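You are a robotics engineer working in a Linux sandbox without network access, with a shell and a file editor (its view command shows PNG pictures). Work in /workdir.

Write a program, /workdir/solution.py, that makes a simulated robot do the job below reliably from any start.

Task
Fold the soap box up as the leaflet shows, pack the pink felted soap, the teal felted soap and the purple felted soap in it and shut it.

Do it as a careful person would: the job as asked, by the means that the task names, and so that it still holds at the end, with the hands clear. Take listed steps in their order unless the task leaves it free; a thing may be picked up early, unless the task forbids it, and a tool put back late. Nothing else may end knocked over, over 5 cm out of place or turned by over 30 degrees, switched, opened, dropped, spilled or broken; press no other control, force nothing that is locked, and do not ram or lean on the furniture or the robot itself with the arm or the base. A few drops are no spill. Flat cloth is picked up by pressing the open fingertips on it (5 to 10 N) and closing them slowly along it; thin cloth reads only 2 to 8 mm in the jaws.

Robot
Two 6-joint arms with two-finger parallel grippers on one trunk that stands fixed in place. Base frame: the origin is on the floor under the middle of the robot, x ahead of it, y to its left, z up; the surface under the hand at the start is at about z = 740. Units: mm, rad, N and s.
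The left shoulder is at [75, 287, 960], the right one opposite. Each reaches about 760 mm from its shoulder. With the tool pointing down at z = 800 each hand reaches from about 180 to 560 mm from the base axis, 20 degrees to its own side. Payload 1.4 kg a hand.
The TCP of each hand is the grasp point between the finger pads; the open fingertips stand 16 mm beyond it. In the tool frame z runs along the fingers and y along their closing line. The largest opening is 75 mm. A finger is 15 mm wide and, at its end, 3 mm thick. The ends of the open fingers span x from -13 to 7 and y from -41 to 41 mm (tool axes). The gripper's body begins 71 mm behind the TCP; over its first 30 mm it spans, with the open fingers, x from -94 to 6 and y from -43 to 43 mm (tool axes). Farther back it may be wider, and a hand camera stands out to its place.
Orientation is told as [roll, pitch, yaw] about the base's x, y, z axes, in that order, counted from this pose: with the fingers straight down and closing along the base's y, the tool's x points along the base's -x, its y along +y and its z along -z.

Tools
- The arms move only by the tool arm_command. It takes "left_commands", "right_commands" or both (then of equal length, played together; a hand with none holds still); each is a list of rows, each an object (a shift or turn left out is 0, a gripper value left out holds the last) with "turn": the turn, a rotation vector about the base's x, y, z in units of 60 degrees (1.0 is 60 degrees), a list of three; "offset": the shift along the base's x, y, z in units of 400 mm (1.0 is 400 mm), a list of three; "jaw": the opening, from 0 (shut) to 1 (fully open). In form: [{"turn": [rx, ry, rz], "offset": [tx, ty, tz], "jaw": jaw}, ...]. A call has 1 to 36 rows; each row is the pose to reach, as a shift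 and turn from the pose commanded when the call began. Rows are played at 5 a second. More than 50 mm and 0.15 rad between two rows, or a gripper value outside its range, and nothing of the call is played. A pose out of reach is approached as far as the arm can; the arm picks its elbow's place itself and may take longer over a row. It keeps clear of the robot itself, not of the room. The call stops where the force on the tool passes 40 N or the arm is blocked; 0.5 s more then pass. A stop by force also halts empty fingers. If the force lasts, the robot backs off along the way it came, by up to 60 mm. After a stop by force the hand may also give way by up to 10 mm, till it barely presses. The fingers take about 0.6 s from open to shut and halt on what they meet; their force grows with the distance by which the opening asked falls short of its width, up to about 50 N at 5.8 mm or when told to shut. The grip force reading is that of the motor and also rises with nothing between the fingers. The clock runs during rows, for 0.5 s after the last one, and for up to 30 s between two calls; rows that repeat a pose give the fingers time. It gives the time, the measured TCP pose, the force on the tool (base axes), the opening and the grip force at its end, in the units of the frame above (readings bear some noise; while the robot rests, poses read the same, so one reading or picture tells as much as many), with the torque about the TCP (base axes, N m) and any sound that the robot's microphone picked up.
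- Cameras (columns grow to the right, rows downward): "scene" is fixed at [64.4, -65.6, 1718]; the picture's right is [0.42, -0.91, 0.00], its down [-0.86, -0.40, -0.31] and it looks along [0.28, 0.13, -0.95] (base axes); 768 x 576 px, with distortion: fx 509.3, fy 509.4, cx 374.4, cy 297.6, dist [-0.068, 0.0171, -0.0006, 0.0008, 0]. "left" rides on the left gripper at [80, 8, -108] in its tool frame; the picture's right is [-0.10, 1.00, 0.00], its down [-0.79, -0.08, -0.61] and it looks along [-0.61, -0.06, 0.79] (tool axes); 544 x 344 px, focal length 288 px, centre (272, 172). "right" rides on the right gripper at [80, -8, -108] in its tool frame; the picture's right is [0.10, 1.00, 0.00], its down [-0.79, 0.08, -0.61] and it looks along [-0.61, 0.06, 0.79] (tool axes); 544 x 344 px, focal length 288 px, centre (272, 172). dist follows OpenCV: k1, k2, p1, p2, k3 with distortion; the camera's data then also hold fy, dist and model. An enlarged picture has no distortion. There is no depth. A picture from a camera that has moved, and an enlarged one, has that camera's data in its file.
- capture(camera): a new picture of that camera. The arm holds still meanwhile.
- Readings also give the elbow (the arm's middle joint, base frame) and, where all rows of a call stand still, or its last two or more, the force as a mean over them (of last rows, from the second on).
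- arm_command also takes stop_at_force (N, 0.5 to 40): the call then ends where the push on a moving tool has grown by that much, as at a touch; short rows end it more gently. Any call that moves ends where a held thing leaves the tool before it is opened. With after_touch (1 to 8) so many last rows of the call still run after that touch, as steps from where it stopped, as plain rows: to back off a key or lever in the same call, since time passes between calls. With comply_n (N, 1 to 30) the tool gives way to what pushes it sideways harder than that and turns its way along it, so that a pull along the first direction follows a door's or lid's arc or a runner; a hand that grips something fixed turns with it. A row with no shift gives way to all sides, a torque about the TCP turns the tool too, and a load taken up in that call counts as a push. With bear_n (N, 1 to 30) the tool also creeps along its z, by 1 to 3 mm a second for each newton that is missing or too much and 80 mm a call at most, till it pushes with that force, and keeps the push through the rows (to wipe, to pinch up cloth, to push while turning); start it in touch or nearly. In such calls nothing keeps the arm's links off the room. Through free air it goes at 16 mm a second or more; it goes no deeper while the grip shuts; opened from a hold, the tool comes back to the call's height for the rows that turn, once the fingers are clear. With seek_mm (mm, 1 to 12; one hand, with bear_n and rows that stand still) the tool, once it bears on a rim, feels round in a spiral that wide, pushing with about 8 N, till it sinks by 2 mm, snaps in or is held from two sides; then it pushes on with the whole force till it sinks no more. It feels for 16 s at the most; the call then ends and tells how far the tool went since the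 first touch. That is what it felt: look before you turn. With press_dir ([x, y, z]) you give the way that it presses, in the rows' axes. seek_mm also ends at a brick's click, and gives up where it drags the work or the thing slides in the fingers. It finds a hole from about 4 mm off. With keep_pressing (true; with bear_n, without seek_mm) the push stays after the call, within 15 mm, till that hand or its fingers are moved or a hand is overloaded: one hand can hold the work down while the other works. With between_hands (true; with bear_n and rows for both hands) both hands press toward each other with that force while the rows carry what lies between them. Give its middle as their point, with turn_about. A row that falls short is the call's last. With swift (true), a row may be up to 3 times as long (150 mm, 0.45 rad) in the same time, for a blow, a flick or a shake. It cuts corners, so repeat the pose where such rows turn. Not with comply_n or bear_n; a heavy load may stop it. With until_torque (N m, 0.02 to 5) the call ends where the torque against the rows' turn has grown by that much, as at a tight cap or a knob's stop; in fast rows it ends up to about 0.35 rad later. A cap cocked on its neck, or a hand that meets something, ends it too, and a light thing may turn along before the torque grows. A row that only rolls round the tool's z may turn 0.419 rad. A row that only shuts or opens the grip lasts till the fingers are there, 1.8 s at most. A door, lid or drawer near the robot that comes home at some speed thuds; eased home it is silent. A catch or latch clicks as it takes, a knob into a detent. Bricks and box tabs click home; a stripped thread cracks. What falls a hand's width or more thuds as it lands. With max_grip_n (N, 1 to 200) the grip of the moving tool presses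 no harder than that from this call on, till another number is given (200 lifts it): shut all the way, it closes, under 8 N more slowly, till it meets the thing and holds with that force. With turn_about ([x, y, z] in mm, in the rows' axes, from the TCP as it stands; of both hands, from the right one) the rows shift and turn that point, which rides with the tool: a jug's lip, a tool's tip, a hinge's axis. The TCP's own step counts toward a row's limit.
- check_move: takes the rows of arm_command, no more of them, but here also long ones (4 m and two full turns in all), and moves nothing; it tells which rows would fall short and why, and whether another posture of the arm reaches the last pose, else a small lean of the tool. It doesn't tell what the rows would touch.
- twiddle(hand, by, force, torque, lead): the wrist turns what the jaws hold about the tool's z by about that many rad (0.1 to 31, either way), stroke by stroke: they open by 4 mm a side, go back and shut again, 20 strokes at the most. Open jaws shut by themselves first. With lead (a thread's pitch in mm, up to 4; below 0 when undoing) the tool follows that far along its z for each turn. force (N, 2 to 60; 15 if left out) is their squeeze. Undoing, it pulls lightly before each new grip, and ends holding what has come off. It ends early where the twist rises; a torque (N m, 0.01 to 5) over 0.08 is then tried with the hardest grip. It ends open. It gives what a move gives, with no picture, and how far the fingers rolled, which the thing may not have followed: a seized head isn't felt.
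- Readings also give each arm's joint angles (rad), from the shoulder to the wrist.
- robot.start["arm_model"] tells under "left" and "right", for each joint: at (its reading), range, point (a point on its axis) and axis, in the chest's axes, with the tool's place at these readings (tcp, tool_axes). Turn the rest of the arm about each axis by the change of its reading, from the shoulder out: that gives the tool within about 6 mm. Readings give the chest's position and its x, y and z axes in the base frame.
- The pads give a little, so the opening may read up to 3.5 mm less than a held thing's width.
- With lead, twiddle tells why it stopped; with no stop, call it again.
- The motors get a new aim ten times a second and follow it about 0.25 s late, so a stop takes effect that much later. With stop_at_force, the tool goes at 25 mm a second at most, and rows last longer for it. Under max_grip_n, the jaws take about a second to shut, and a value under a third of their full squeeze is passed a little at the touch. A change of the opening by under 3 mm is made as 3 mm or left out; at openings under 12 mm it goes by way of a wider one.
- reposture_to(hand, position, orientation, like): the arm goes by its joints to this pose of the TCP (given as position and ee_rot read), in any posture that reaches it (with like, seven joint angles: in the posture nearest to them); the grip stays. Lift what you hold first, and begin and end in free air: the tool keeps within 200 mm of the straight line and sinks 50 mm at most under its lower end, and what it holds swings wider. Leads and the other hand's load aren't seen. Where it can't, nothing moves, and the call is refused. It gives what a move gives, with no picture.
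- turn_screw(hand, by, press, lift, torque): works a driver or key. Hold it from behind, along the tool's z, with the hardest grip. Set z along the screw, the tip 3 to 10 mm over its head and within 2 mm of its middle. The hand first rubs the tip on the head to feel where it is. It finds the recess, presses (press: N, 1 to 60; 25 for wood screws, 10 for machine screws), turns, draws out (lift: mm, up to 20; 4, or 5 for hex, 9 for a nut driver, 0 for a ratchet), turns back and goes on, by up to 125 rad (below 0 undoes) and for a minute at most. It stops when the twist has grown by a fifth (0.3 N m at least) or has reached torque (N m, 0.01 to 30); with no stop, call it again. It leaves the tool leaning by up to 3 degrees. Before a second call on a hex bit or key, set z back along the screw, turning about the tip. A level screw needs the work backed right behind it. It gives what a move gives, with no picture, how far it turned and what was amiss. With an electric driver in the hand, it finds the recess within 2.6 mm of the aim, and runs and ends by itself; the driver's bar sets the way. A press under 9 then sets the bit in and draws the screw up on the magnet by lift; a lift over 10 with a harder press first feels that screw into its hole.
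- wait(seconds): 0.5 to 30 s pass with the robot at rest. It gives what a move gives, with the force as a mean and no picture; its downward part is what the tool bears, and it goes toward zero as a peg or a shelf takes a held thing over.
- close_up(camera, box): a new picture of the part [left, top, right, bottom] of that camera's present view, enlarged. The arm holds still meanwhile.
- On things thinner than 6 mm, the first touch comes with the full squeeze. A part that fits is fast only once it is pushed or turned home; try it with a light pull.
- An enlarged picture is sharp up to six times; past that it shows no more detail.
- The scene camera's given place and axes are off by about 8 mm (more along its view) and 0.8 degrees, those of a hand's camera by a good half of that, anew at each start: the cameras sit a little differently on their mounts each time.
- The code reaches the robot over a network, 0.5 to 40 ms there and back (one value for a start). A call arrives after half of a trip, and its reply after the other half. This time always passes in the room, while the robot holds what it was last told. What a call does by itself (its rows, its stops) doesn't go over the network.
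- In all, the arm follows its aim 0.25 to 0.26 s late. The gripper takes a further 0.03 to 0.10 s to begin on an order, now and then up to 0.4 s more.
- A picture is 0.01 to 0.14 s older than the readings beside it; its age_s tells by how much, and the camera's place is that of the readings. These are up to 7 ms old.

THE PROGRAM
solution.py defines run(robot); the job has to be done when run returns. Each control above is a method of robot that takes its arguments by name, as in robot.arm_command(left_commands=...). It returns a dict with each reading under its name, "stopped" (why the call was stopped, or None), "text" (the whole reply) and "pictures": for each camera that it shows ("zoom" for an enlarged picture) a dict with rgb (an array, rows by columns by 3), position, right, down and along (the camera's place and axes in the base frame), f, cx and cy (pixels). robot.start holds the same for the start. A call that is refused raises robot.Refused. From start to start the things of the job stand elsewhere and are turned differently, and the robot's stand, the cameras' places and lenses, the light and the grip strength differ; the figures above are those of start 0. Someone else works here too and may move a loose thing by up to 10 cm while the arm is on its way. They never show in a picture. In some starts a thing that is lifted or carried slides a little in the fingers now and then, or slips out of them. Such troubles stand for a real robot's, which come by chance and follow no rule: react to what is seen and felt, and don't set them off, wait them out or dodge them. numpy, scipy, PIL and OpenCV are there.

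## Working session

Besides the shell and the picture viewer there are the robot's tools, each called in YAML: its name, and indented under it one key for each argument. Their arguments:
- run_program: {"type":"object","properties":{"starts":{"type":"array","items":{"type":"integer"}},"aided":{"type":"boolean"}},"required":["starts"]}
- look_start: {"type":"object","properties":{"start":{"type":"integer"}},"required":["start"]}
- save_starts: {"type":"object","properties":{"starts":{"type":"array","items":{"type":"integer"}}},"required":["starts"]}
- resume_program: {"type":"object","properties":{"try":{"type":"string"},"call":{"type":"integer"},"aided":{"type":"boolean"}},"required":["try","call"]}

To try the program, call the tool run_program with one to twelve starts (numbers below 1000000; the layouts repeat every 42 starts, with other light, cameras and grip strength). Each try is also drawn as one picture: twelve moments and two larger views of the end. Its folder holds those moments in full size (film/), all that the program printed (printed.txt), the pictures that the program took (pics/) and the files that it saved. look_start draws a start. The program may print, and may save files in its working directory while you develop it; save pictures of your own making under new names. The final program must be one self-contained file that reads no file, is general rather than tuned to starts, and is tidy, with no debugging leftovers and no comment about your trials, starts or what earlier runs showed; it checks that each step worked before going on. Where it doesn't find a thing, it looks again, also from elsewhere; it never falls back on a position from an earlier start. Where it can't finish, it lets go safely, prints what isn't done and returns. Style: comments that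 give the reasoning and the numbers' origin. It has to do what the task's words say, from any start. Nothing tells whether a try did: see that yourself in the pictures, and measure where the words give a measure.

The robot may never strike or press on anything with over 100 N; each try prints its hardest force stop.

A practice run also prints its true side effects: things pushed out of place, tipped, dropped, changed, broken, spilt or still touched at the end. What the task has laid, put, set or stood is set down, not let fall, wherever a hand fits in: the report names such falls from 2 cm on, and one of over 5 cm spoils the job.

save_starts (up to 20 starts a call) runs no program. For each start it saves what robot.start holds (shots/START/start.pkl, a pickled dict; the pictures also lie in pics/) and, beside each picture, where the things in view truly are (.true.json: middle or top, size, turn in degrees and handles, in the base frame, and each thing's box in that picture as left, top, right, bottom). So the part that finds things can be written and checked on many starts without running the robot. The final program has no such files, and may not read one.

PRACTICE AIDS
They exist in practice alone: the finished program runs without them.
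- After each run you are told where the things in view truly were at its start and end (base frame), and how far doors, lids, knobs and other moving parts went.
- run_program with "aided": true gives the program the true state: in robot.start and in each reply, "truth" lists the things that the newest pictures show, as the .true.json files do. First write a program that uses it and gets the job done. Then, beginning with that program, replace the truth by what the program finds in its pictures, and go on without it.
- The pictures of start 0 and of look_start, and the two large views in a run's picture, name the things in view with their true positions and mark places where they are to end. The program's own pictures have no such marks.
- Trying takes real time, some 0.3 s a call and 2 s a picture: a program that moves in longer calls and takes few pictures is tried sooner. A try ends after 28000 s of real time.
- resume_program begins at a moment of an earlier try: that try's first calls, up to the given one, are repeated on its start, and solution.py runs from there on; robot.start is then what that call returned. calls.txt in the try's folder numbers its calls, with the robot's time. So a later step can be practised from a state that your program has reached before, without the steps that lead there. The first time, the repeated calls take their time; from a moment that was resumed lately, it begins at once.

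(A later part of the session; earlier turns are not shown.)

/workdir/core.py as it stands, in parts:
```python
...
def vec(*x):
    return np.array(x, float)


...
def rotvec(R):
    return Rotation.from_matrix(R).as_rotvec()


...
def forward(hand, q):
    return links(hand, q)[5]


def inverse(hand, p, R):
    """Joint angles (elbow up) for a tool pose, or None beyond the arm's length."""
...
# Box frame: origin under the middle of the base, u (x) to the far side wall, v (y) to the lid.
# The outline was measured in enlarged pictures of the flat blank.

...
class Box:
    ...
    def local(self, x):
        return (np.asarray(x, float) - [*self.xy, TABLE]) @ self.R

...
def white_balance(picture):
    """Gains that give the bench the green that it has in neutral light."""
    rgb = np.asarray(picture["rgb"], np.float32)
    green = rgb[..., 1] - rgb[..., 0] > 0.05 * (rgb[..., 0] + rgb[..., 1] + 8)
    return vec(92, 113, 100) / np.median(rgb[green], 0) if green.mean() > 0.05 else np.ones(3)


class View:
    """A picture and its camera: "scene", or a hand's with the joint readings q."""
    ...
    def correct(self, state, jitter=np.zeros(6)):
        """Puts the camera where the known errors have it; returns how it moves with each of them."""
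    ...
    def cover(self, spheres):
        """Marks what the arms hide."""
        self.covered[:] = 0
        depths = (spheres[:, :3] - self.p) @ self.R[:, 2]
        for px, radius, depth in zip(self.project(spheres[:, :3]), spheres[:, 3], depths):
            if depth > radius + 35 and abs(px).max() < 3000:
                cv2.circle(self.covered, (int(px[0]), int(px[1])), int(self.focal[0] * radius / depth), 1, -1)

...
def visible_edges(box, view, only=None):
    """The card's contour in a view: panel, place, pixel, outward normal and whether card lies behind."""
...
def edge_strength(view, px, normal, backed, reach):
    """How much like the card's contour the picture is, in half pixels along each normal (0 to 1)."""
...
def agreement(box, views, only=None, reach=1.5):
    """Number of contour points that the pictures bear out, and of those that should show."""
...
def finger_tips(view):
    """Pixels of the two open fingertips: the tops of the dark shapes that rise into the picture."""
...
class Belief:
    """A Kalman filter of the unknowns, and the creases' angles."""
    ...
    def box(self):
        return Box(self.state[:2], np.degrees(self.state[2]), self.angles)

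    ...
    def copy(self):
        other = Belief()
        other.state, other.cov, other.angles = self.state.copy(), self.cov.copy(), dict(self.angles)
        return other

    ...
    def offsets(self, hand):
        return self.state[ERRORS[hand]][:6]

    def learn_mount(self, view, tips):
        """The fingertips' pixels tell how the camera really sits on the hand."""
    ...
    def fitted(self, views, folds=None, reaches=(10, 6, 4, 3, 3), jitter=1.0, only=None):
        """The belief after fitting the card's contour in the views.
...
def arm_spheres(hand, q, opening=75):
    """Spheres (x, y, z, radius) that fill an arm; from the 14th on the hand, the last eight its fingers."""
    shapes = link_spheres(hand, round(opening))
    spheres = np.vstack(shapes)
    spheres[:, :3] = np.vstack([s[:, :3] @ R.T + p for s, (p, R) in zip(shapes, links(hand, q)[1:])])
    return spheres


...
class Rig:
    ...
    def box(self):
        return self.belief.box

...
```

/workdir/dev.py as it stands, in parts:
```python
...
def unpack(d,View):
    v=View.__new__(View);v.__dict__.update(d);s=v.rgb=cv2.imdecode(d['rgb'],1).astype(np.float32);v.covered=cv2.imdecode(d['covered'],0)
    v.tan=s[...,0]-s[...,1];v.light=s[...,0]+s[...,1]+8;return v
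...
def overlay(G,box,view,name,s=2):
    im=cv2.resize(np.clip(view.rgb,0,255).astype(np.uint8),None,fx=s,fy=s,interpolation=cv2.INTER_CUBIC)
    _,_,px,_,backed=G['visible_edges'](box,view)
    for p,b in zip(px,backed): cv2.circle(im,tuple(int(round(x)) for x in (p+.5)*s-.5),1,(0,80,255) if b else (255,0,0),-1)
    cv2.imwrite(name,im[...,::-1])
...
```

```bash
cd /workdir; sed -n 250,520p src/f_fold.py
```

```text
        self.far, self.back = 1 if "far" in name else -1, 1 if "back" in name else -1
        super().__init__(vec(HALF * self.far, 83.2 * self.back, 28), tilt, away, spin)

    def way(self, angle):
        return vec(-self.far * sin(angle), self.back * cos(angle), 0)

    def at(self, box, offset, force=np.zeros(3)):
        return Pose(box.world(self.spot + offset), self.axes(box), force=box.R @ force)

    def behind(self, box, angle, force=0, clear=0):
        """A hand that leans over the ear meets its upper edge, 19 mm above the tips."""
        normal = self.way(angle + 90)
        clear += 7 + max(level(self.away) @ normal, 0) * 19 * np.tan(np.radians(self.tilt))
        return self.at(box, self.way(angle) * 40 - normal * clear, normal * force)

    def above(self, box, angle):
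        return self.behind(box, angle, clear=14).shifted(EZ * 85)

    def beside_wall(self, box, along, outside):
        return self.at(box, self.way(180) * along + self.way(-90) * outside)


def plan_ear(box, fixtures, name):
    hand, start = "right" if "front" in name else "left", box.angles[name]

    def poses(sweep):
        return [sweep.above(box, min(start, 0)), sweep.behind(box, start, clear=14), sweep.behind(box, 80, 1),
                sweep.behind(box, 160, 2), sweep.beside_wall(box, 25, 30)]

    sweeps = [Sweep(name, *way) for way in itertools.product((10, 22, 34, 44), range(0, 360, 45), range(0, 360, 30))]
    # At the end the hand should lean away from the ear, and the fingers' straight edge should face it.
    options = [(s.tilt / 10 + max(level(s.away) @ s.way(240), 0) * s.tilt / 5 + 2 - 2 * s.axes(Box((0, 0), 0))[:, 0] @ s.way(240),
                hand, s) for s in sweeps if level(s.away)[1] * SIDE[hand] < 0.1]
    return choose(options, poses, fixtures, 0, [base_holder(OTHER[hand], box, fixtures)], 50)


def fold_ear(rig, name):
    """Pushes an ear round, which opens its side wall by some degrees, and then pushes that wall back up."""
    # The front wall pushes its ears the last degrees; the back wall would jam on them.
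    goal, enough = (152, 76) if "front" in name else (160, 84)
    for extra in (0, 8, 16):
        if rig.box.angles[name] > enough:
            return
        make_room(rig, lambda box, fixtures: plan_ear(box, fixtures, name).margin)
        _, hand, sweep, (holder,) = feasible(plan_ear(rig.box, rig.fixtures, name), "the " + name)
        hover(rig, hand, sweep.above(rig.box, min(rig.box.angles[name], 0)))
        box, side = rig.box, PANELS[name][0]
        start = box.angles[name]
        hold_down(rig, OTHER[hand], holder)
        rig.unsure = {(side,): between(72, 93), (name,): between(start - 3, 108)}
        rig.move(hand, sweep.above(box, start), jaw=0)
        rig.move(hand, sweep.behind(box, start, clear=14), speed=15)
        rig.move(hand, *(sweep.behind(box, a, max(a, 0) / 130) for a in np.linspace(start, goal + extra, 14)), speed=8)
        rig.wait(6)
        truth(rig, f'swept {box.local(rig.pose(hand).x) - box.local(rig.goal[hand].x)}', hand)  #D
        rig.move(hand, *(sweep.behind(box, a) for a in (140, 110, 80, 50)), sweep.beside_wall(box, -25, 30),
                 sweep.beside_wall(box, 25, 30))
        truth(rig, 'back', hand)  #D
        # The ear's lower edge meets the base at 91 degrees and stops the wall there.
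        rig.move(hand, sweep.beside_wall(box, 25, -6), sweep.beside_wall(box, 25, -6), sweep.beside_wall(box, 25, 25), speed=6)
        draw_out(rig, OTHER[hand], back=40)
        hover(rig, hand, sweep.above(rig.box, 0))
    if rig.box.angles[name] < enough - 6:
        raise Mishap("the " + name + " does not stay in")


# ---------------------------------------------------------------- the front wall

FRONT = ("front", "top", "inner")
# How the three creases may stand: prised, pinched or carried, sprung back from the slots, or locked.
FRONT_STATES = ([(0, top, 0) for top in between(0, 45)] + [(front, 25, 16) for front in between(0, 72)]
                + [(front, *end) for front in between(39, 75) for end in ((32, 75), (55, 55))] + [(90, 90, 90)])
# The outer fingertip's height on the wall, the hand's roll outward and the opening, as the inner
# finger takes the inner wall over the top and down.
ROLL = [(30, 45, 45), (30, 30, 42), (30, 15, 39), (29, 5, 35), (25, 0, 28), (21, 0, 20), (20, 0, 13), (20, 0, 10)]


def carry_front(hinge, box, depth, count=20):
    """The pinched inner wall stays upright while it draws the front wall up."""
    return [hinge.tip(box, vec(0, CARD / 2 + depth) + WALL * heading(a) + 7 * heading(a / 2 + 45), 0, 0, 0,
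                      heading(a + 90) * min(a / 10, 3)) for a in np.linspace(0, 85, count)]


def on_front(hinge, box, height, roll, opening, force=(0, 0), outside=1.4):
    """The outer fingertip is on the standing front wall, or that far outside it."""
    return hinge.tip(box, (-outside, height), -roll, opening, 1, force)


def plan_front(box, fixtures):
    def poses(hinge):
        return ([hinge.above(box), *carry_front(hinge, box, 25, 3), on_front(hinge, box, 30, 55, 46, outside=88)]
                + [on_front(hinge, box, *stage, (5, -8)) for stage in ((32, 55, 46), ROLL[2], (8, 0, 10))])

    ridge = Partner("left", box.changed(dict.fromkeys(FRONT, 90)), fixtures, [(66, -82, 53), (-66, -82, 53)],
                    (33, 42, 22), (60, 90, 120, 30, 150), 28, slice(-1, None))
    return choose(hinges("front", ["right"], leans=(24, -24, 32, -32, 15, -15)), poses, fixtures, 50,
                  [base_holder("left", box, fixtures), ridge], 22)


def raise_front(rig, hinge):
    poses = carry_front(hinge, rig.box, max(stand_up(rig, "right", Hinge("top", 0, hinge.flip, hinge.lean)) - 8, 0))
    rig.move("right", *poses)
    rig.wait(5)
    truth(rig, 'carried', 'right')  #D
    rig.move("right", *poses[:10:-1], poses[11].pushing())
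    draw_out(rig, "right", 30, 60, 0)


def roll_front(rig, hinge):
    """The outer finger pushes the wall up against the ears; the inner one comes over and closes on it."""
    box, down = rig.box, 3
    start = on_front(hinge, box, 30, 55, 46, outside=88)
    rig.travel("right", start.withdrawn(15, 15), jaw=46)
    rig.move("right", start, on_front(hinge, box, 31, 55, 46, outside=25), on_front(hinge, box, 32, 55, 46, (5, -3)), speed=8)
    for height, roll, opening in ROLL:
        for _ in range(3):
            pose = on_front(hinge, box, height, roll, opening, (6 if opening > 15 else 3, -down))
            rig.move("right", pose, jaw=opening, rate=3, speed=6)
            # The card lifts the hand; what it lifts it with is pushed back in the next move.
            enough = down == 19 or hinge.felt(rig, "right", 1)[1] < height + 7
            down = np.clip(-rig.push("right", pose.at)[2], 3, 19)
            if enough:
                break
        truth(rig, f'roll {roll} {opening} {hinge.felt(rig, "right", 1)} {down:.0f}', 'right')  #D
    # Without the holder, a level push would slide the box away.
    here = rig.pose("right", pose.at)
    rig.move("right", here.pushing(-EZ * 5))


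def lock_front(rig, ridge):
    """A press on the wall's top sets the tabs on their slots; they go in as the jaws ease."""
    draw_out(rig, "left", back=40)
    box, rig.heard = rig.box, ""
    rig.travel("left", ridge.pose(box, up=45))
    rig.move("left", ridge.pose(box, up=10))
    rig.settle("left")
    for press in (20, 28, 34):
        rig.move("left", ridge.pose(box, 2), ridge.pose(box, press), speed=4)
        truth(rig, f'ridge {press} {box.local(rig.pose("left").x)}', 'right')  #D
        for opening in (7, 12):
            rig.grip("right", opening)
            truth(rig, f'jaws {opening}', 'right')  #D
        if "click" in rig.heard:
            break
    draw_out(rig, "left", back=40)
    draw_out(rig, "right", 30, 60, 0)


def fold_front(rig):
    for _ in range(3):
        if rig.box.angles["front"] < 15:
            prise_up(rig, "top", 23)
        make_room(rig, lambda box, fixtures: plan_front(box, fixtures).margin)
        _, hand, hinge, (holder, ridge) = feasible(plan_front(rig.box, rig.fixtures), "the front wall")
        hover(rig, hand, hinge.above(rig.box))
        if rig.box.angles["front"] > 82:
            return
        hold_down(rig, "left", holder)
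        rig.unsure[FRONT] = FRONT_STATES
        if rig.box.angles["front"] < 25:
            raise_front(rig, hinge)
            rig.belief.angles |= dict(zip(FRONT, (40, 25, 16)))
        roll_front(rig, hinge)
        keep(rig, 'rolled')  #D
        rig.belief.angles |= dict.fromkeys(FRONT + ("near front ear", "far front ear", "near", "far"), 90)
        lock_front(rig, ridge)
        hover(rig, hand, hinge.above(rig.box))
        if rig.box.angles["front"] > 82:
            rig.belief.angles |= dict.fromkeys(FRONT, 90)
            return
    raise Mishap("the tabs do not stay in their slots")


# ---------------------------------------------------------------- the back wall and the lid

LID = 163.5
BACK = ("back", "lid")


def by_flap(hinge, box, depth, back, lid, roll, force=0):
    """The fingers pinch the flap `depth` mm from its crease, with the back wall and the lid at these angles."""
    place = vec(WALL + LID, CARD / 2) + WALL * heading(back) + LID * heading(back + lid) + depth * heading(90 + roll)
    return hinge.tip(box, place, roll, 0, 0, heading(back + lid + 90) * force)


def lid_arc(hinge, box, depth, end, force, count):
    """From the table to `end`: the back wall's angle, the lid's and the hand's roll."""
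    return [by_flap(hinge, box, depth, *angles, force * min(angles[0] / 20, 1))
            for angles in np.linspace((0, 0, 0), end, count)]


def plan_lift(box, fixtures, ends, bent, floor=1.5):
    """The left hand lifts the lid to the first of the `ends` that it can; the right one holds the box."""
    def poses(site):
        hinge, end = site
        return [hinge.above(box), by_flap(hinge, box, 10, 0, 0, bent), *lid_arc(hinge, box, 10, end, 1.2, 5)]

    options = [(cost + 3 * k, hand, (hinge, end)) for cost, hand, hinge in hinges("flap", ["left"])
               for k, end in enumerate(ends)]
    return choose(options, poses, fixtures, 30, [base_holder("right", box, fixtures, floor)])


def plan_back(box, fixtures):
    return plan_lift(box, fixtures, [(90, 22, 15), (88, 10, 10), (80, 10, 10)], 0)


def fold_back(rig):
    """Carries the back wall up by the lid's flap, to crease it, and lays the lid down again for its wings."""
    prise_up(rig, "flap", 22)
    make_room(rig, lambda box, fixtures: plan_back(box, fixtures).margin)
    _, hand, (hinge, end), (holder,) = feasible(plan_back(rig.box, rig.fixtures), "the back wall")
    hover(rig, hand, hinge.above(rig.box))
    hold_down(rig, "right", holder)
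    rig.unsure = {BACK: [(a, a / 2) for a in between(0, 24)], ("flap",): between(9, 84)}
    poses = lid_arc(hinge, rig.box, stand_up(rig, hand, hinge) - 1, end, 1.2, 30)
    rig.move(hand, *poses, speed=20)
    rig.wait(3)
    truth(rig, 'back up', 'scene')  #D
    if rig.opening(hand) < 0.8:
        raise Mishap("the flap has slipped from the fingers")
    rig.move(hand, *(pose.pushing(-0.3 * pose.force) for pose in poses[::-1]), speed=20)
    draw_out(rig, hand, 56)
    draw_out(rig, "right", back=40)
    hover(rig, hand, hinge.above(rig.box))


def plan_flap(box, fixtures, floor=1.5):
    # The hand rolls with the lid, so that the flap keeps its 72 degrees.
    return plan_lift(box, fixtures, [(back, back / 8, back * 9 / 8 - 18) for back in (75, 65, 55)], 40, floor)


def lid_height(box):
    return box.point("lid", 0, 297)[2]


def fold_flap(rig, floor=1.5):
    """Bends the flap in and lifts the lid by it, so that it stays high enough for a finger to get under it.

    The flap is left at about 74 degrees: its spring against the front wall is what keeps the lid shut.
    """
    for _ in range(3):
        if lid_height(rig.box) > 28 and rig.box.angles["flap"] > 55:
            return
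        prise_up(rig, "flap", 22)
        if not rig.seated:
            make_room(rig, room_to_finish)
        _, hand, (hinge, end), (holder,) = feasible(plan_flap(rig.box, rig.fixtures, floor), "the lid")
        hover(rig, hand, hinge.above(rig.box))
        hold_down(rig, "right", holder, 18 if floor < 5 else 10)
        rig.unsure = {BACK: [(a, lid) for a in between(0, 60) for lid in (a / 8, a / 2)], ("flap",): between(30, 90)}
        height = stand_up(rig, hand, hinge)
        bend(rig, hand, hinge, height, 40)
        poses = lid_arc(hinge, rig.box, height - 1, end, 0.8, 16)
        rig.move(hand, *poses, speed=20)
        rig.wait(6)
        truth(rig, 'lid up', 'scene')  #D
        rig.move(hand, *poses[:6:-1], poses[6].pushing(), speed=20)
        draw_out(rig, hand, 40, 50, 0)
        draw_out(rig, "right", back=40)
        rig.park()
        rig.observe()
    if lid_height(rig.box) < 18:
        raise Mishap("the lid does not stay off the table")
```

```bash
cd /workdir; ls runs/074_start11 runs/074_start11/pics | head -120 | tr '\n' ' '; ls runs/074_start25 runs/074_start25/pics | tr '\n' ' '; ls *.py | tr '\n' ' '
```

```text
runs/074_start11: calls.txt film film.png log.txt pics printed.txt s0.pkl solution.py v0006.pkl v0025.pkl v0042.pkl v0059.pkl v0076.pkl v0093.pkl v0096.pkl v0107.pkl v0110.pkl v0127.pkl v0144.pkl v0161.pkl v0178.pkl v0180.pkl v0184.pkl v0204.pkl v0205.pkl v0207.pkl v0210.pkl v0226.pkl v0243.pkl v0258.pkl v0261.pkl v0276.pkl v0294.pkl v0312.pkl v0330.pkl v0335.pkl v0338.pkl v0356.pkl v0374.pkl v0392.pkl v0397.pkl v0400.pkl  runs/074_start11/pics: 000_left.json 000_left.png 000_right.json 000_right.png 000_scene.json 000_scene.png 006_scene.json 006_scene.png 007_zoom.json 007_zoom.png 010_left.json 010_left.png 012_left.json 012_left.png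 015_left.json 015_left.png 020_right.json 020_right.png 023_right.json 023_right.png 025_right.json 025_right.png 028_zoom.json 028_zoom.png 029_scene.json 029_scene.png 031_zoom.json 031_zoom.png 032_left.json 032_left.png 053_zoom.json 053_zoom.png 054_left.json 054_left.png 075_zoom.json 075_zoom.png 076_left.json 076_left.png 096_zoom.json 096_zoom.png 097_left.json 097_left.png 116_zoom.json 116_zoom.png 117_left.json 117_left.png 119_zoom.json 119_zoom.png 120_left.json 120_left.png 133_zoom.json 133_zoom.png 135_zoom.json 135_zoom.png 136_left.json 136_left.png 155_zoom.json 155_zoom.png 156_left.json 156_left.png 174_zoom.json 174_zoom.png 175_left.json 175_left.png 193_zoom.json 193_zoom.png 194_left.json 194_left.png 212_zoom.json 212_zoom.png 213_left.json 213_left.png 215_zoom.json 215_zoom.png 216_scene.json runs/074_start25: calls.txt film film.png log.txt pics printed.txt solution.py v0006.pkl v0016.pkl v0026.pkl v0036.pkl v0046.pkl  runs/074_start25/pics: 000_left.json 000_left.png 000_right.json 000_right.png 000_scene.json 000_scene.png 006_scene.json 006_scene.png 007_zoom.json 007_zoom.png 009_left.json 009_left.png 012_left.json 012_left.png 018_scene.json 018_scene.png 019_zoom.json 019_zoom.png 021_left.json 021_left.png 024_left.json 024_left.png 030_scene.json 030_scene.png 031_zoom.json 031_zoom.png 033_left.json 033_left.png 036_left.json 036_left.png 042_scene.json 042_scene.png 043_zoom.json 043_zoom.png 045_left.json 045_left.png 048_left.json 048_left.png 054_scene.json 054_scene.png 055_zoom.json 055_zoom.png 057_left.json 057_left.png 060_left.json 060_left.png bench1.py build.py card.py core.py core_old.py dev.py dev_old.py e1.py e10.py e11.py e12.py e13.py e14.py e15.py e16.py e17.py e18.py e19.py e2.py e20.py e21.py e22.py e23.py e24.py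 e25.py e3.py e4.py e5.py e6.py e7.py e8.py e9.py f1.py f2.py final.py fit0.py fit1.py fit2.py g1.py g2.py g3.py g4.py k0.py k1.py k2.py k3.py k4.py kin.py lay.py lib0.py lib1.py map1.py map2.py mont.py p1.py solution.py t1.py t10.py t11.py t12.py t13.py t14.py t2.py t3.py t4.py t5.py t6.py t7.py t8.py t9.py util.py v1.py v2.py 
```

```bash
cd /workdir; cat src/g_pack.py
```

```text
# ---------------------------------------------------------------- packing

# Places (u, v, yaw) that leave room for the fingers between the soaps, and for wings and flap round them.
SEATS = [(35, -26, 90), (-35, -26, 90), (0, 49, 0)]
# A soap's middle when it lies on the tray or in the box.
SOAP_Z = TABLE + 15


class Grasp:
    """Poses across a soap's short side. The hand leans along the soap; the fingers may roll a little across it."""

    def __init__(self, flip, lean, rolls, turned):
        self.flip, self.lean, self.rolls, self.turned = flip, lean, rolls, turned

    def pose(self, xy, yaw, roll, up):
        R = turn(EZ, yaw) @ turn(EX, roll) @ turn(EY, self.lean) @ aim(-EZ, EY * self.flip)
        return Pose([*xy, SOAP_Z + up], R, (0, 0, 10))

    def take(self, spot, up=0):
        return self.pose(spot.xy, spot.yaw, self.rolls[0], up)

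    def put(self, box, seat, up=0):
        return self.pose(box.world([*seat[:2], 0])[:2], box.yaw + seat[2] + self.turned, self.rolls[1], up)


def plan_grasp(box, fixtures, spot, seat):
    def poses(grasp):
        return [grasp.put(box, seat), grasp.put(box, seat, 80)] + ([grasp.take(spot), grasp.take(spot, 80)] if spot else [])

    options = [(abs(lean) / 6 + (abs(a) + abs(b)) / 3 + 4 * (hand == "left"), hand, Grasp(flip, lean, (a, b), turned))
               for hand, flip, lean, a, b, turned in itertools.product(
                   HANDS, (1, -1), (0, 12, -12, 24, -24, 34, -34), (0, 8, -8), (0, 8, -8), (0, 180))]
    # The baskets on the bench are 50 mm high.
    return choose(options, poses, np.vstack([fixtures, card_spheres(box)]), 62, floor=48)


def locate_soap(rig, colour):
    """Looks for a soap with the scene camera, then with the hands' cameras over the bench."""
    rig.park()
    spot = find_soap(rig.look("scene"), colour, SOAP_Z)
    places = [(x, y) for y in (-200, -380, 0, 250) for x in (330, 560)]
    while spot.quality < 0.42 and places:
        x, y = places.pop(0)
        hand = HANDS[y <= 0]
        poses = viewpoints(rig, hand, vec(x, y, TABLE))
        if poses:
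            rig.travel(hand, poses[len(poses) // 2])
            spot = find_soap(rig.look(hand), colour, SOAP_Z)
    if spot.quality < 0.42:
        raise Mishap("the " + colour + " soap is not to be seen")
    return spot


def look_at_soap(rig, hand, colour, spot, z=SOAP_Z):
    """The soap as the hand's camera has it, with the yaw that is nearest to the expected one."""
    found = find_soap(rig.look(hand), colour, z, spot.xy)
    found = found._replace(yaw=spot.yaw + (found.yaw - spot.yaw + 90) % 180 - 90)
    log('  soap', colour, found.quality * 100, found.xy, found.yaw, 'expected', spot.xy, spot.yaw, [(t['centre'], t['yaw']) for n, t in rig.robot.new.items() if colour in n])  #D
    return found


def draw_nearer(rig, colour, spot):
    """A soap beyond the reach of a grasp is slid along the tray by two fingertips on its top."""
    way = turn(EZ, spot.yaw) @ EY
    way *= np.sign(way[:2] @ (spot.xy - shoulder("right")[:2]))

    def poses(site, at=spot):
        R = aim(way * sin(site[0]) - EZ * cos(site[0]), np.cross(EZ, way) * site[1])
        top = Pose([*at.xy, SOAP_Z + 13], R, (lowest_corner(R), 0, TIP))
        # Felt slides on wood at 0.4 of the press.
        return [top.shifted(EZ * 50), top.shifted(EZ * 6), top, top.pushing(-EZ * 6),
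                *(top.shifted(-way * mm, -EZ * 6 - way * 2.4) for mm in (10, 75))]

    options = [(tilt / 10, "right", (tilt, flip)) for tilt in (20, 30, 40, 50, 58) for flip in (1, -1)]
    site = feasible(choose(options, poses, rig.fixtures, 30), "the " + colour + " soap").site
    rig.travel("right", poses(site)[0], jaw=75)
    found = look_at_soap(rig, "right", colour, spot)
    if found.quality < 0.35 or np.linalg.norm(found.xy - spot.xy) > 30:
        return
    _, near, *steps = poses(site, found)
    rig.move("right", near, jaw=30)
    rig.settle("right", 1.5)
    rig.move("right", *steps, speed=6)
    draw_out(rig, "right", back=0, up=45)


def set_down(rig, hand, pose):
    rig.move(hand, pose.shifted(EZ * 10))
    rig.settle(hand, 1.5)
    rig.move(hand, pose.shifted(-EZ), speed=6)
    rig.grip(hand, 57)
    rig.move(hand, pose.shifted(EZ * 80), speed=15)


def move_soap(rig, colour, spot, seat):
    """Takes a soap to its seat; returns whether it is seen to lie there."""
    plan = plan_grasp(rig.box, rig.fixtures, spot, seat)
    if plan.margin < 0 and spot.xy[0] > 500:
        return draw_nearer(rig, colour, spot)
    _, hand, grasp, _ = feasible(plan, "the " + colour + " soap")
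    rig.park(OTHER[hand])
    rig.travel(hand, grasp.take(spot, 80), jaw=66)
    found = look_at_soap(rig, hand, colour, spot)
    if found.quality < 0.35 or np.linalg.norm(found.xy - spot.xy) > 35 or abs(found.yaw - spot.yaw) > 25:
        return False
    rig.move(hand, grasp.take(found, 30))
    rig.settle(hand, 1.5)
    rig.move(hand, grasp.take(found), speed=8)
    # Felt gives: at 20 N the soap reads 47 to 48 mm.
    if rig.pose(hand, (0, 0, 10)).x[2] > SOAP_Z + 7 or not 40 < rig.grip(hand, 0, 20, rows=6) < 56:
        draw_out(rig, hand, 66, 0, 70)
        return False
    try:
        rig.move(hand, grasp.take(found, 80))
        rig.travel(hand, grasp.put(rig.box, seat, 80), carrying=True)
        if rig.opening(hand) < 35:
            raise Mishap("the " + colour + " soap has slipped")
        rig.observe(hand)
        # The soap may have slid along the fingers.
        pose, here = grasp.put(rig.box, seat), rig.pose(hand, (0, 0, 10)).x
        held = look_at_soap(rig, hand, colour, Spot(0, here[:2], rig.box.yaw + seat[2]), here[2])
        length = turn(EZ, rig.box.yaw + seat[2]) @ EX
        slid = np.clip((held.xy - here[:2]) @ length[:2], -25, 25) * (held.quality > 0.3)
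        set_down(rig, hand, pose.shifted(-length * slid))
    except Mishap:
        if 35 < rig.opening(hand) and rig.jaw[hand] == 0:
            rig.travel(hand, grasp.take(found, 80), carrying=True)
            set_down(rig, hand, grasp.take(found))
        raise
    placed = look_at_soap(rig, hand, colour, Spot(0, pose.x[:2], rig.box.yaw + seat[2]))
    return placed.quality > 0.35 and np.linalg.norm(placed.xy - pose.x[:2]) < 13


def pack(rig):
    """Nearest first, which clears the tray for sliding the farther ones; one that lies askew in the box before all."""
    for _ in range(9):
        spots = {colour: locate_soap(rig, colour) for colour in SOAPS}
        in_box = {colour: abs(rig.box.local([*spot.xy, 0])[:2]).max() < 70 for colour, spot in spots.items()}
        rig.seated = {colour: seat for colour, seat in rig.seated.items() if in_box[colour]}
        loose = [colour for colour in SOAPS if colour not in rig.seated]
        if not loose:
            return
        colour = min(loose, key=lambda c: np.linalg.norm(spots[c].xy - shoulder("right")[:2]) - 1000 * in_box[c])
        seat = next(seat for seat in SEATS if seat not in rig.seated.values())
        if move_soap(rig, colour, spots[colour], seat):
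            rig.seated[colour] = seat
    raise Mishap("the soaps will not go in")


# ---------------------------------------------------------------- shutting

LID_STATES = ([(back, lid) for back in between(0, 90) for lid in (back / 8, back / 2, back)]
              + [(90, lid) for lid in between(12, 90)])


def lever(hinge, box, angle, force=0):
    """The shut fingers are behind the lid, which has swung by this angle; first the back wall turns, then the lid."""
    reach = np.interp(angle, [125, 160], [140, 65])
    place = vec(0, CARD / 2) + WALL * heading(min(angle, 90)) + reach * heading(angle) + 2.5 * heading(angle - 90)
    roll, lean = (np.interp(angle, [30, 90, 160], keys) for keys in ([-58, -40, -45], [-42, -28, -15]))
    return hinge.tip(box, place, roll, 0, 0, heading(angle + 90) * force * 140 / reach, lean + hinge.lean)


def behind(hinge, box, outside, up, press=0):
    """The shut fingers stand on the table this far behind the back wall, as a stop for the box."""
    return hinge.tip(box, (-outside, up), -18, 0, 0, (0, -press), hinge.lean - 10)


def on_lid(hinge, box, rise, back, roll, opening, force=(0, 0)):
    """One fingertip is on the lid, `back` mm behind the flap; the lid rises to the front by this angle."""
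    place = vec(2 * HALF, WALL + CARD / 2) + (LID - back) * heading(rise) + CARD / 2 * heading(rise + 90)
    return hinge.tip(box, place, roll, opening, -1, force)


def tucking(hinge, box, rise, force=3):
    """The other finger lies flat on the flap and holds it at 110 degrees, so that its edge clears the front wall."""
    return on_lid(hinge, box, rise, 52, rise - 20, 50, -force * heading(rise))


def plan_lever(box, fixtures):
    def poses(hinge):
        return ([lever(hinge, box, 8).withdrawn(30), *(lever(hinge, box, a, 1.2) for a in (8, 30, 60, 90, 125, 160)),
                 behind(hinge, box, 6, 1.5, 12)])

    return choose(hinges("back", ["left"], leans=(0, 10, -10, 20, -20, 32)), poses, fixtures, 0)


def plan_tuck(box, fixtures, back):
    def poses(hinge):
        return [on_lid(hinge, box, 20, 36, 0, 75).shifted(EZ * 50), tucking(hinge, box, 19), tucking(hinge, box, 9),
                on_lid(hinge, box, 0, 48, -1, 75, (0, -6))]

    other = [arm_spheres("left", pose.joints("left"), 0) for pose in (lever(back, box, 160), behind(back, box, 6, 1.5))]
    return choose(hinges("front", ["right"]), poses, np.vstack([fixtures, *other]), 70)


def room_to_finish(box, fixtures):
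    """Once the lid is raised, the box is not slid again: its place has to suit all the remaining steps."""
    margin, _, back, _ = plan_lever(box, fixtures)
    if margin < -20:
        return margin
    return min(margin, plan_tuck(box, fixtures, back).margin, plan_flap(box, fixtures).margin,
               *(plan_grasp(box, fixtures, None, seat).margin for seat in SEATS))


def swing_lid(rig, hinge):
    """Pushes the lid over until it is 20 degrees short of shut; the wings go inside the walls on the way."""
    box = rig.box
    start = max(box.angles["back"] + box.angles["lid"] - 8, 1)
    first = lever(hinge, box, start)
    rig.travel("left", first.withdrawn(30), jaw=0)
    rig.unsure = {BACK: LID_STATES}
    rig.move("left", first)
    rig.move("left", *(lever(hinge, box, a, 1.2) for a in np.linspace(start, 160, int((160 - start) / 5) + 2)[1:]), speed=15)
    rig.belief.angles |= {"back": 90, "lid": 70}


def tuck_flap(rig, hinge, back):
    """The right hand takes the lid over and leads the flap in; the left one keeps the box from sliding."""
    box = rig.box
    rig.move("right", on_lid(hinge, box, 19, 36, 0, 75))
    rig.settle("right", 1.5)
    here = rig.pose("left")
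    rig.move("left", here, here.shifted(box.R @ [0, 10, 20]), behind(back, box, 20, 75), behind(back, box, 14, 10), speed=15)
    rig.settle("left")
    rig.move("left", *(behind(back, box, 6, 1.5, press) for press in (0, 4, 12)), speed=4)
    truth(rig, f'stop {hinge.felt(rig, "right")} {hinge.felt(rig, "right", 1)}', 'right')  #D
    keep(rig, 'stop')  #D
    rig.move("right", tucking(hinge, box, 19), jaw=50, speed=4)
    truth(rig, f'in {hinge.felt(rig, "right")} {hinge.felt(rig, "right", 1)}', 'right')  #D
    rig.move("right", *(tucking(hinge, box, rise) for rise in (16, 13, 10, 8)), speed=4)
    truth(rig, f'down {hinge.felt(rig, "right")} {hinge.felt(rig, "right", 1)}', 'right')  #D
    rig.move("right", tucking(hinge, box, 8, 0), speed=6)
    rig.move("right", on_lid(hinge, box, 7, 48, -2, 75), jaw=75, speed=3)
    rig.move("right", *(on_lid(hinge, box, 0, 48, -1, 75, (0, -press)) for press in (2, 6)), speed=4)
    truth(rig, f'home {hinge.felt(rig, "right")} {hinge.felt(rig, "right", 1)}', 'right')  #D
    rig.wait(3)
    rest = on_lid(hinge, box, 0, 48, -1, 75)
    rig.move("right", rest, rest.shifted(EZ * 35), speed=2)
    draw_out(rig, "left", back=40)


def is_shut(box):
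    return box.angles["back"] > 84 and box.angles["back"] + box.angles["lid"] > 176


def shut(rig):
    for _ in range(4):
        if is_shut(rig.box):
            return
        if lid_height(rig.box) < 18:
            fold_flap(rig, SOAP_SIZE[2] + 2)
        back = feasible(plan_lever(rig.box, rig.fixtures), "the lid").site
        hinge = feasible(plan_tuck(rig.box, rig.fixtures, back), "the flap").site
        rig.park("right")
        swing_lid(rig, back)
        rig.travel("right", on_lid(hinge, rig.box, 20, 36, 0, 75).shifted(EZ * 50), jaw=75)
        rig.unsure = {("lid",): between(30, 80)}
        rig.observe("right")
        rig.unsure = {BACK: LID_STATES}
        if rig.box.angles["lid"] < 58:
            raise Mishap("the wings have caught on the walls")
        tuck_flap(rig, hinge, back)
        rig.belief.angles["flap"] = 85
        hover(rig, "right", on_lid(hinge, rig.box, 20, 0, 0, 75).shifted(EZ * 50))
    if not is_shut(rig.box):
        raise Mishap("the lid does not stay shut")
```

```bash
cd /workdir; cat mont.py; cat lay.py | head -30; ls runs/074_start11/pics/*left.png | tr '\n' ' ' | sed 's#runs/074_start11/pics/##g'; cat runs/074_start11/pics/032_left.json; sed -n 28,56p runs/074_start11/calls.txt | cut -c1-150
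```

```text
import sys,glob,os,numpy as np,cv2
from PIL import Image
# mont.py pattern [cols] [width] [run]
runs=sorted(glob.glob('/workdir/runs/*'),key=lambda d:int(os.path.basename(d).split('_')[0]))
d=runs[-1] if len(sys.argv)<5 else [r for r in runs if os.path.basename(r).startswith(sys.argv[4])][0]
f=[]
for p in sys.argv[1].split(','): f+=sorted(glob.glob(d+'/'+p))
cols=int(sys.argv[2]) if len(sys.argv)>2 else 3;w=int(sys.argv[3]) if len(sys.argv)>3 else 500
I=[]
for x in f:
    a=np.array(Image.open(x).convert('RGB'));a=cv2.resize(a,(w,int(w*a.shape[0]/a.shape[1])),interpolation=cv2.INTER_AREA)
    cv2.putText(a,os.path.basename(x)[:-4],(4,14),0,.5,(255,255,0),1);I.append(a)
h=max(a.shape[0] for a in I);I=[np.pad(a,((0,h-a.shape[0]),(0,0),(0,0))) for a in I]
while len(I)%cols:I.append(I[0]*0)
Image.fromarray(np.vstack([np.hstack(I[i:i+cols]) for i in range(0,len(I),cols)])).save('/workdir/tmp/a.png');print(len(f))
import json,glob,numpy as np
def truth(s):
    T={}
    for f in glob.glob(f'/workdir/shots/{s}/pics/*.true.json'):
        d=json.load(open(f))
        for t in (d if isinstance(d,list) else d.get('things',d)): T[t['name']]=t
    return T
if __name__=='__main__':
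  names=set()
  for s in range(42):
    T=truth(s);names|=set(T)
    g=lambda n:(T[n]['centre'][:2],T[n].get('yaw')) if n in T else None
    f=lambda x:'   ?          ' if x is None else '%4d %4d %4d'%(*x[0],x[1])
    print(s,'|',f(g('soap box')),'|',f(g('soap tray')),'|',[ (k,f(g(k))) for k in T if 'soap' not in k])
  print(names)
000_left.png 010_left.png 012_left.png 015_left.png 032_left.png 054_left.png 076_left.png 097_left.png 117_left.png 120_left.png 136_left.png 156_left.png 175_left.png 194_left.png 213_left.png 219_left.png 247_left.png 264_left.png 282_left.png 298_left.png 302_left.png 318_left.png 330_left.png 337_left.png 349_left.png 356_left.png 368_left.png 375_left.png 384_left.png 396_left.png 403_left.png 415_left.png 422_left.png 434_left.png 441_left.png 449_left.png 461_left.png {"position": [417.5, 161.9, 923.7], "right": [0.923, 0.3775, 0.0752], "down": [0.1147, -0.4562, 0.8824], "along": [0.3674, -0.8059, -0.4644], "f": 288.5, "cx": 272.0, "cy": 172.0, "age_s": 0.038}28 56.8 s arm_command
29 57.5 s arm_command
30 58.2 s arm_command
31 60.5 s arm_command
32 61.7 s arm_command
33 65.2 s arm_command
34 66.5 s arm_command
35 69.7 s arm_command
36 73.2 s wait
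37 75.3 s arm_command
38 76.6 s arm_command
39 78.3 s arm_command
40 80.6 s arm_command
41 80.6 s close_up
42 80.7 s capture
43 84.2 s arm_command
44 84.9 s arm_command
45 85.6 s arm_command
46 86.3 s arm_command
47 87.0 s arm_command
48 89.4 s arm_command
49 90.3 s arm_command
50 93.8 s arm_command
51 95.2 s arm_command
52 98.5 s arm_command
53 102.0 s wait
54 104.1 s arm_command
55 105.5 s arm_command
56 107.0 s arm_command
```

View /workdir/runs/074_start11/film.png

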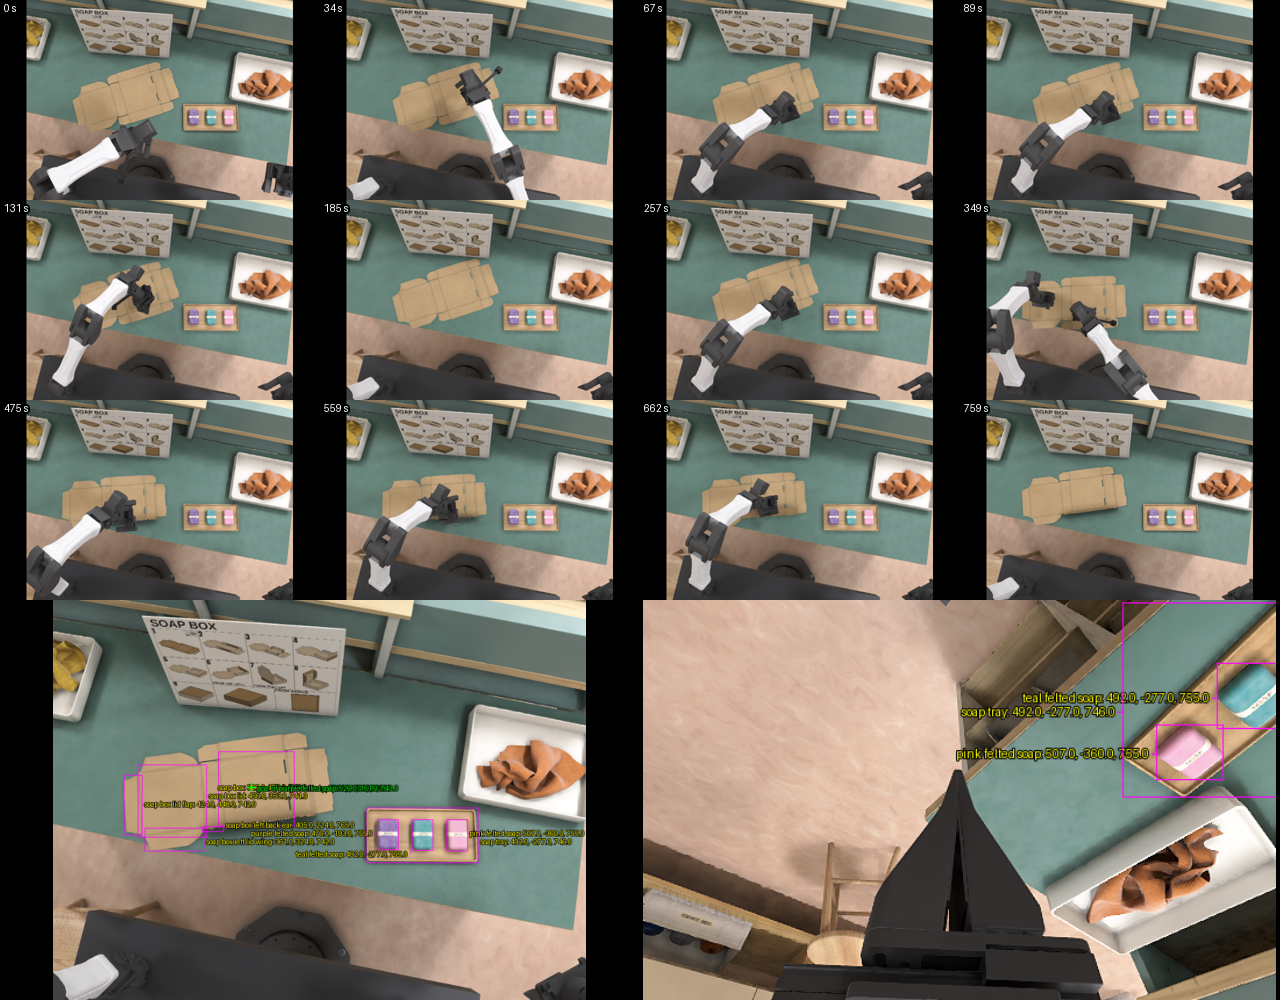

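```bash
cd /workdir; python3 mont.py 'pics/032_left.png,pics/247_left.png,pics/330_left.png,pics/349_left.png,pics/368_left.png,pics/337_left.png' 3 520 074_start11
```

```text
6
```

View /workdir/tmp/a.png

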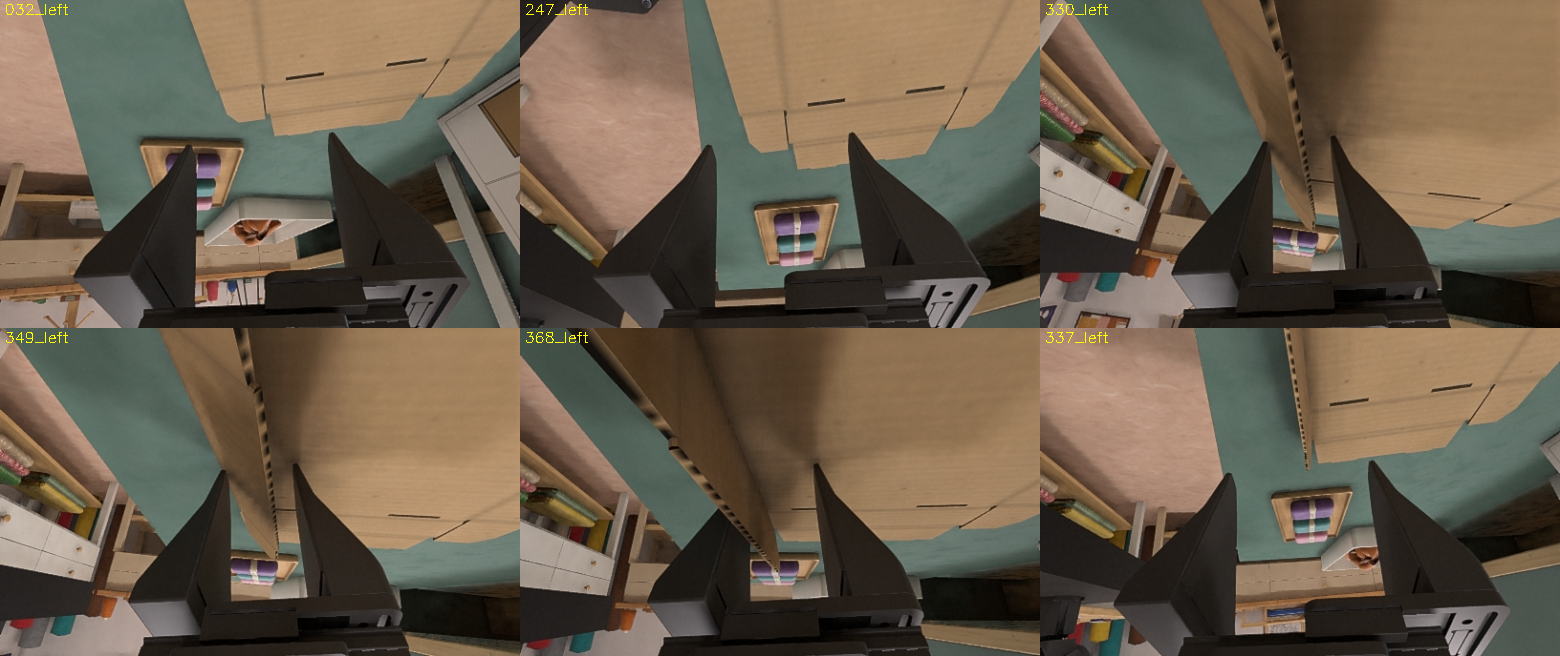

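```bash
cd /workdir; cat > gauge1.py <<'E'
import sys,json,pickle,glob
from core import *
import dev
from PIL import Image
def load(run,pic,vp):
    vs,bd,uns,T,tb=pickle.load(open(f'runs/{run}/{vp}.pkl','rb'))
    B=Belief();B.__dict__.update(bd);B.angles=B.angles|T
    hand=pic.split('_')[1];old=dev.unpack([v for v in vs if v['camera']==hand][0],View)
    P=json.load(open(f'runs/{run}/pics/{pic}.json'));P['rgb']=np.array(Image.open(f'runs/{run}/pics/{pic}.png').convert('RGB'))
    Rc=np.array([P['right'],P['down'],P['along']]).T;R=Rc@old.mount[1].T;p=np.array(P['position'])-R@old.mount[0]
    q=inverse(hand,p,R)
    return B,hand,View(P,hand,white_balance(P),q),q
run='074_start11'
for pic,vp,ang,op in (('330_left','v0276',136,36),('349_left','v0294',135,36),('368_left','v0312',99,36),('337_left','v0294',80,75),('032_left','v0025',0,75),('247_left','v0210',0,75)):
    B,hand,v,q=load(run,pic,vp)
    if vp=='v0276':
        B2=load(run,pic,'v0294')[0];B.state=B2.state
    B.angles['near']=ang;B.angles['near back ear']=0;v.cover(arm_spheres(hand,q+B.offsets(hand),op))
    B.cov*=1e-4
    v.correct(B.state);p0,R0=v.p.copy(),v.R.copy()
    dev.overlay(globals(),B.box,v,f'tmp/o0_{pic}.png',1)
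    N=B.fitted([v],reaches=(24,16,10,6,4,3,3),jitter=12)
    dev.overlay(globals(),B.box,v,f'tmp/o1_{pic}.png',1)
    p,R=forward(hand,q+B.offsets(hand));tips=vec([0,-op/2,16],[0,op/2,16])@R.T+p
    real=(tips-p0)@R0@v.R.T+v.p
    print(pic,agreement(B.box,[v]),'\n believed',B.box.local(tips).ravel(),'\n real    ',B.box.local(real).ravel(),np.degrees(B.box.R.T@rotvec(v.R@R0.T)))
I=[[cv2.imread(f'tmp/o{k}_{p}_left.png') for p in ('330','349','368')] for k in (0,1)]
cv2.imwrite('tmp/a.png',np.vstack([np.hstack(r) for r in I]))
E
python3 gauge1.py
```

```text
330_left (np.float64(180.55653668834307), np.float64(286.2)) 
 believed [-79.3  -3.8  11.6 -44.   -3.8   4.7] 
 real     [-79.6  -5.9  12.4 -44.3  -5.9   5.4] [-1.2  0.2  0.2]
349_left (np.float64(182.58138911261113), np.float64(270.6)) 
 believed [-78.9  -3.9   9.4 -43.2  -3.6   4.8] 
 real     [-80.9  -6.2   9.9 -45.2  -6.1   5.4] [-0.9 -0.2 -0.1]
368_left (np.float64(121.6), np.float64(206.59999999999997)) 
 believed [-79.9  -5.5   6.9 -43.9  -5.3   5. ] 
 real     [-84.7  -8.1   9.  -48.7  -8.4   7. ] [-0.7  0.1 -0.8]
337_left (np.float64(182.4267512184423), np.float64(254.0)) 
 believed [-133.1   -6.5  109.4  -58.2   -6.8  112.9] 
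 real     [-133.8   -7.3  110.6  -58.8   -8.   114.1] [ 0.1  0.  -0.3]
032_left (np.float64(188.2), np.float64(279.2)) 
 believed [-132.7   -7.4  108.8  -57.8   -7.6  112.4] 
 real     [-130.5   -5.6  108.4  -55.7   -5.3  112.4] [ 0.3 -0.3  0.4]
247_left (np.float64(175.0), np.float64(271.0)) 
 believed [-133.6  -11.1  105.7  -58.7  -11.4  109.7] 
 real     [-131.5  -13.7  106.4  -56.6  -13.8  110.6] [-0.1 -0.2  0.1]
```

View /workdir/tmp/a.png

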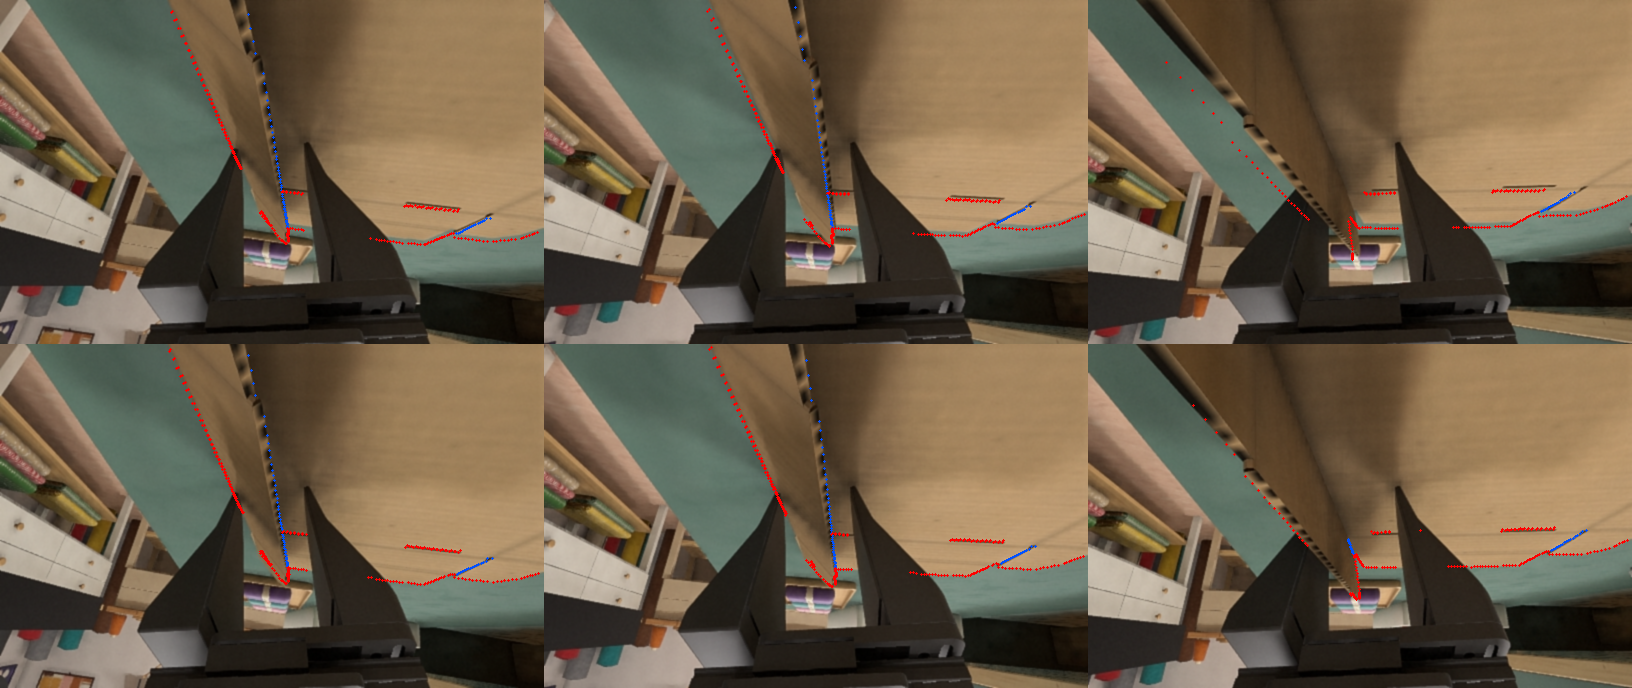

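```bash
cd /workdir; cat > gauge2.py <<'E'
import sys,json,pickle,glob
from core import *
import dev
from PIL import Image
run='074_start25'
vs,bd,uns,T,tb=pickle.load(open(f'runs/{run}/v0006.pkl','rb'))
B=Belief();B.__dict__.update(bd)
st=pickle.load(open('shots/25/start.pkl','rb'))
q0=np.array(st['left_joint angles'])[[0,1,3,4,5,6]]
v0=View(st['pictures']['left'],'left',np.ones(3),q0)
I=[];g=None
for pic in ('009_left','012_left'):
    P=json.load(open(f'runs/{run}/pics/{pic}.json'));P['rgb']=np.array(Image.open(f'runs/{run}/pics/{pic}.png').convert('RGB'))
    Rc=np.array([P['right'],P['down'],P['along']]).T;R=Rc@v0.mount[1].T;p=np.array(P['position'])-R@v0.mount[0]
    q=inverse('left',p,R);g=white_balance(P) if g is None else g;v=View(P,'left',g,q);v.correct(B.state);v.cover(arm_spheres('left',q+B.offsets('left')))
    if not I: B.learn_mount(v,finger_tips(v))
    B=B.fitted([v],reaches=(24,16,10,6,4,3,3))
    print(agreement(B.box,[v]),g)
    _,_,px,normal,backed=visible_edges(B.box,v)
    s=edge_strength(v,px,normal,backed,1.5)[1].max(1)
    im=cv2.resize(np.clip(v.rgb,0,255).astype(np.uint8),None,fx=1.5,fy=1.5)
    for p,k in zip(px,s): cv2.circle(im,tuple(int(round(x)) for x in (p+.5)*1.5-.5),1,(255,0,0) if k<.05 else (255,255,0) if k<.4 else (0,0,255),-1)
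    I.append(im[...,::-1])
cv2.imwrite('tmp/a.png',np.hstack(I))
E
python3 gauge2.py
```

```text
(np.float64(93.79650646915327), np.float64(298.0)) [1.1 1.  1.1]
(np.float64(79.72409498768869), np.float64(339.0)) [1.1 1.  1.1]
```

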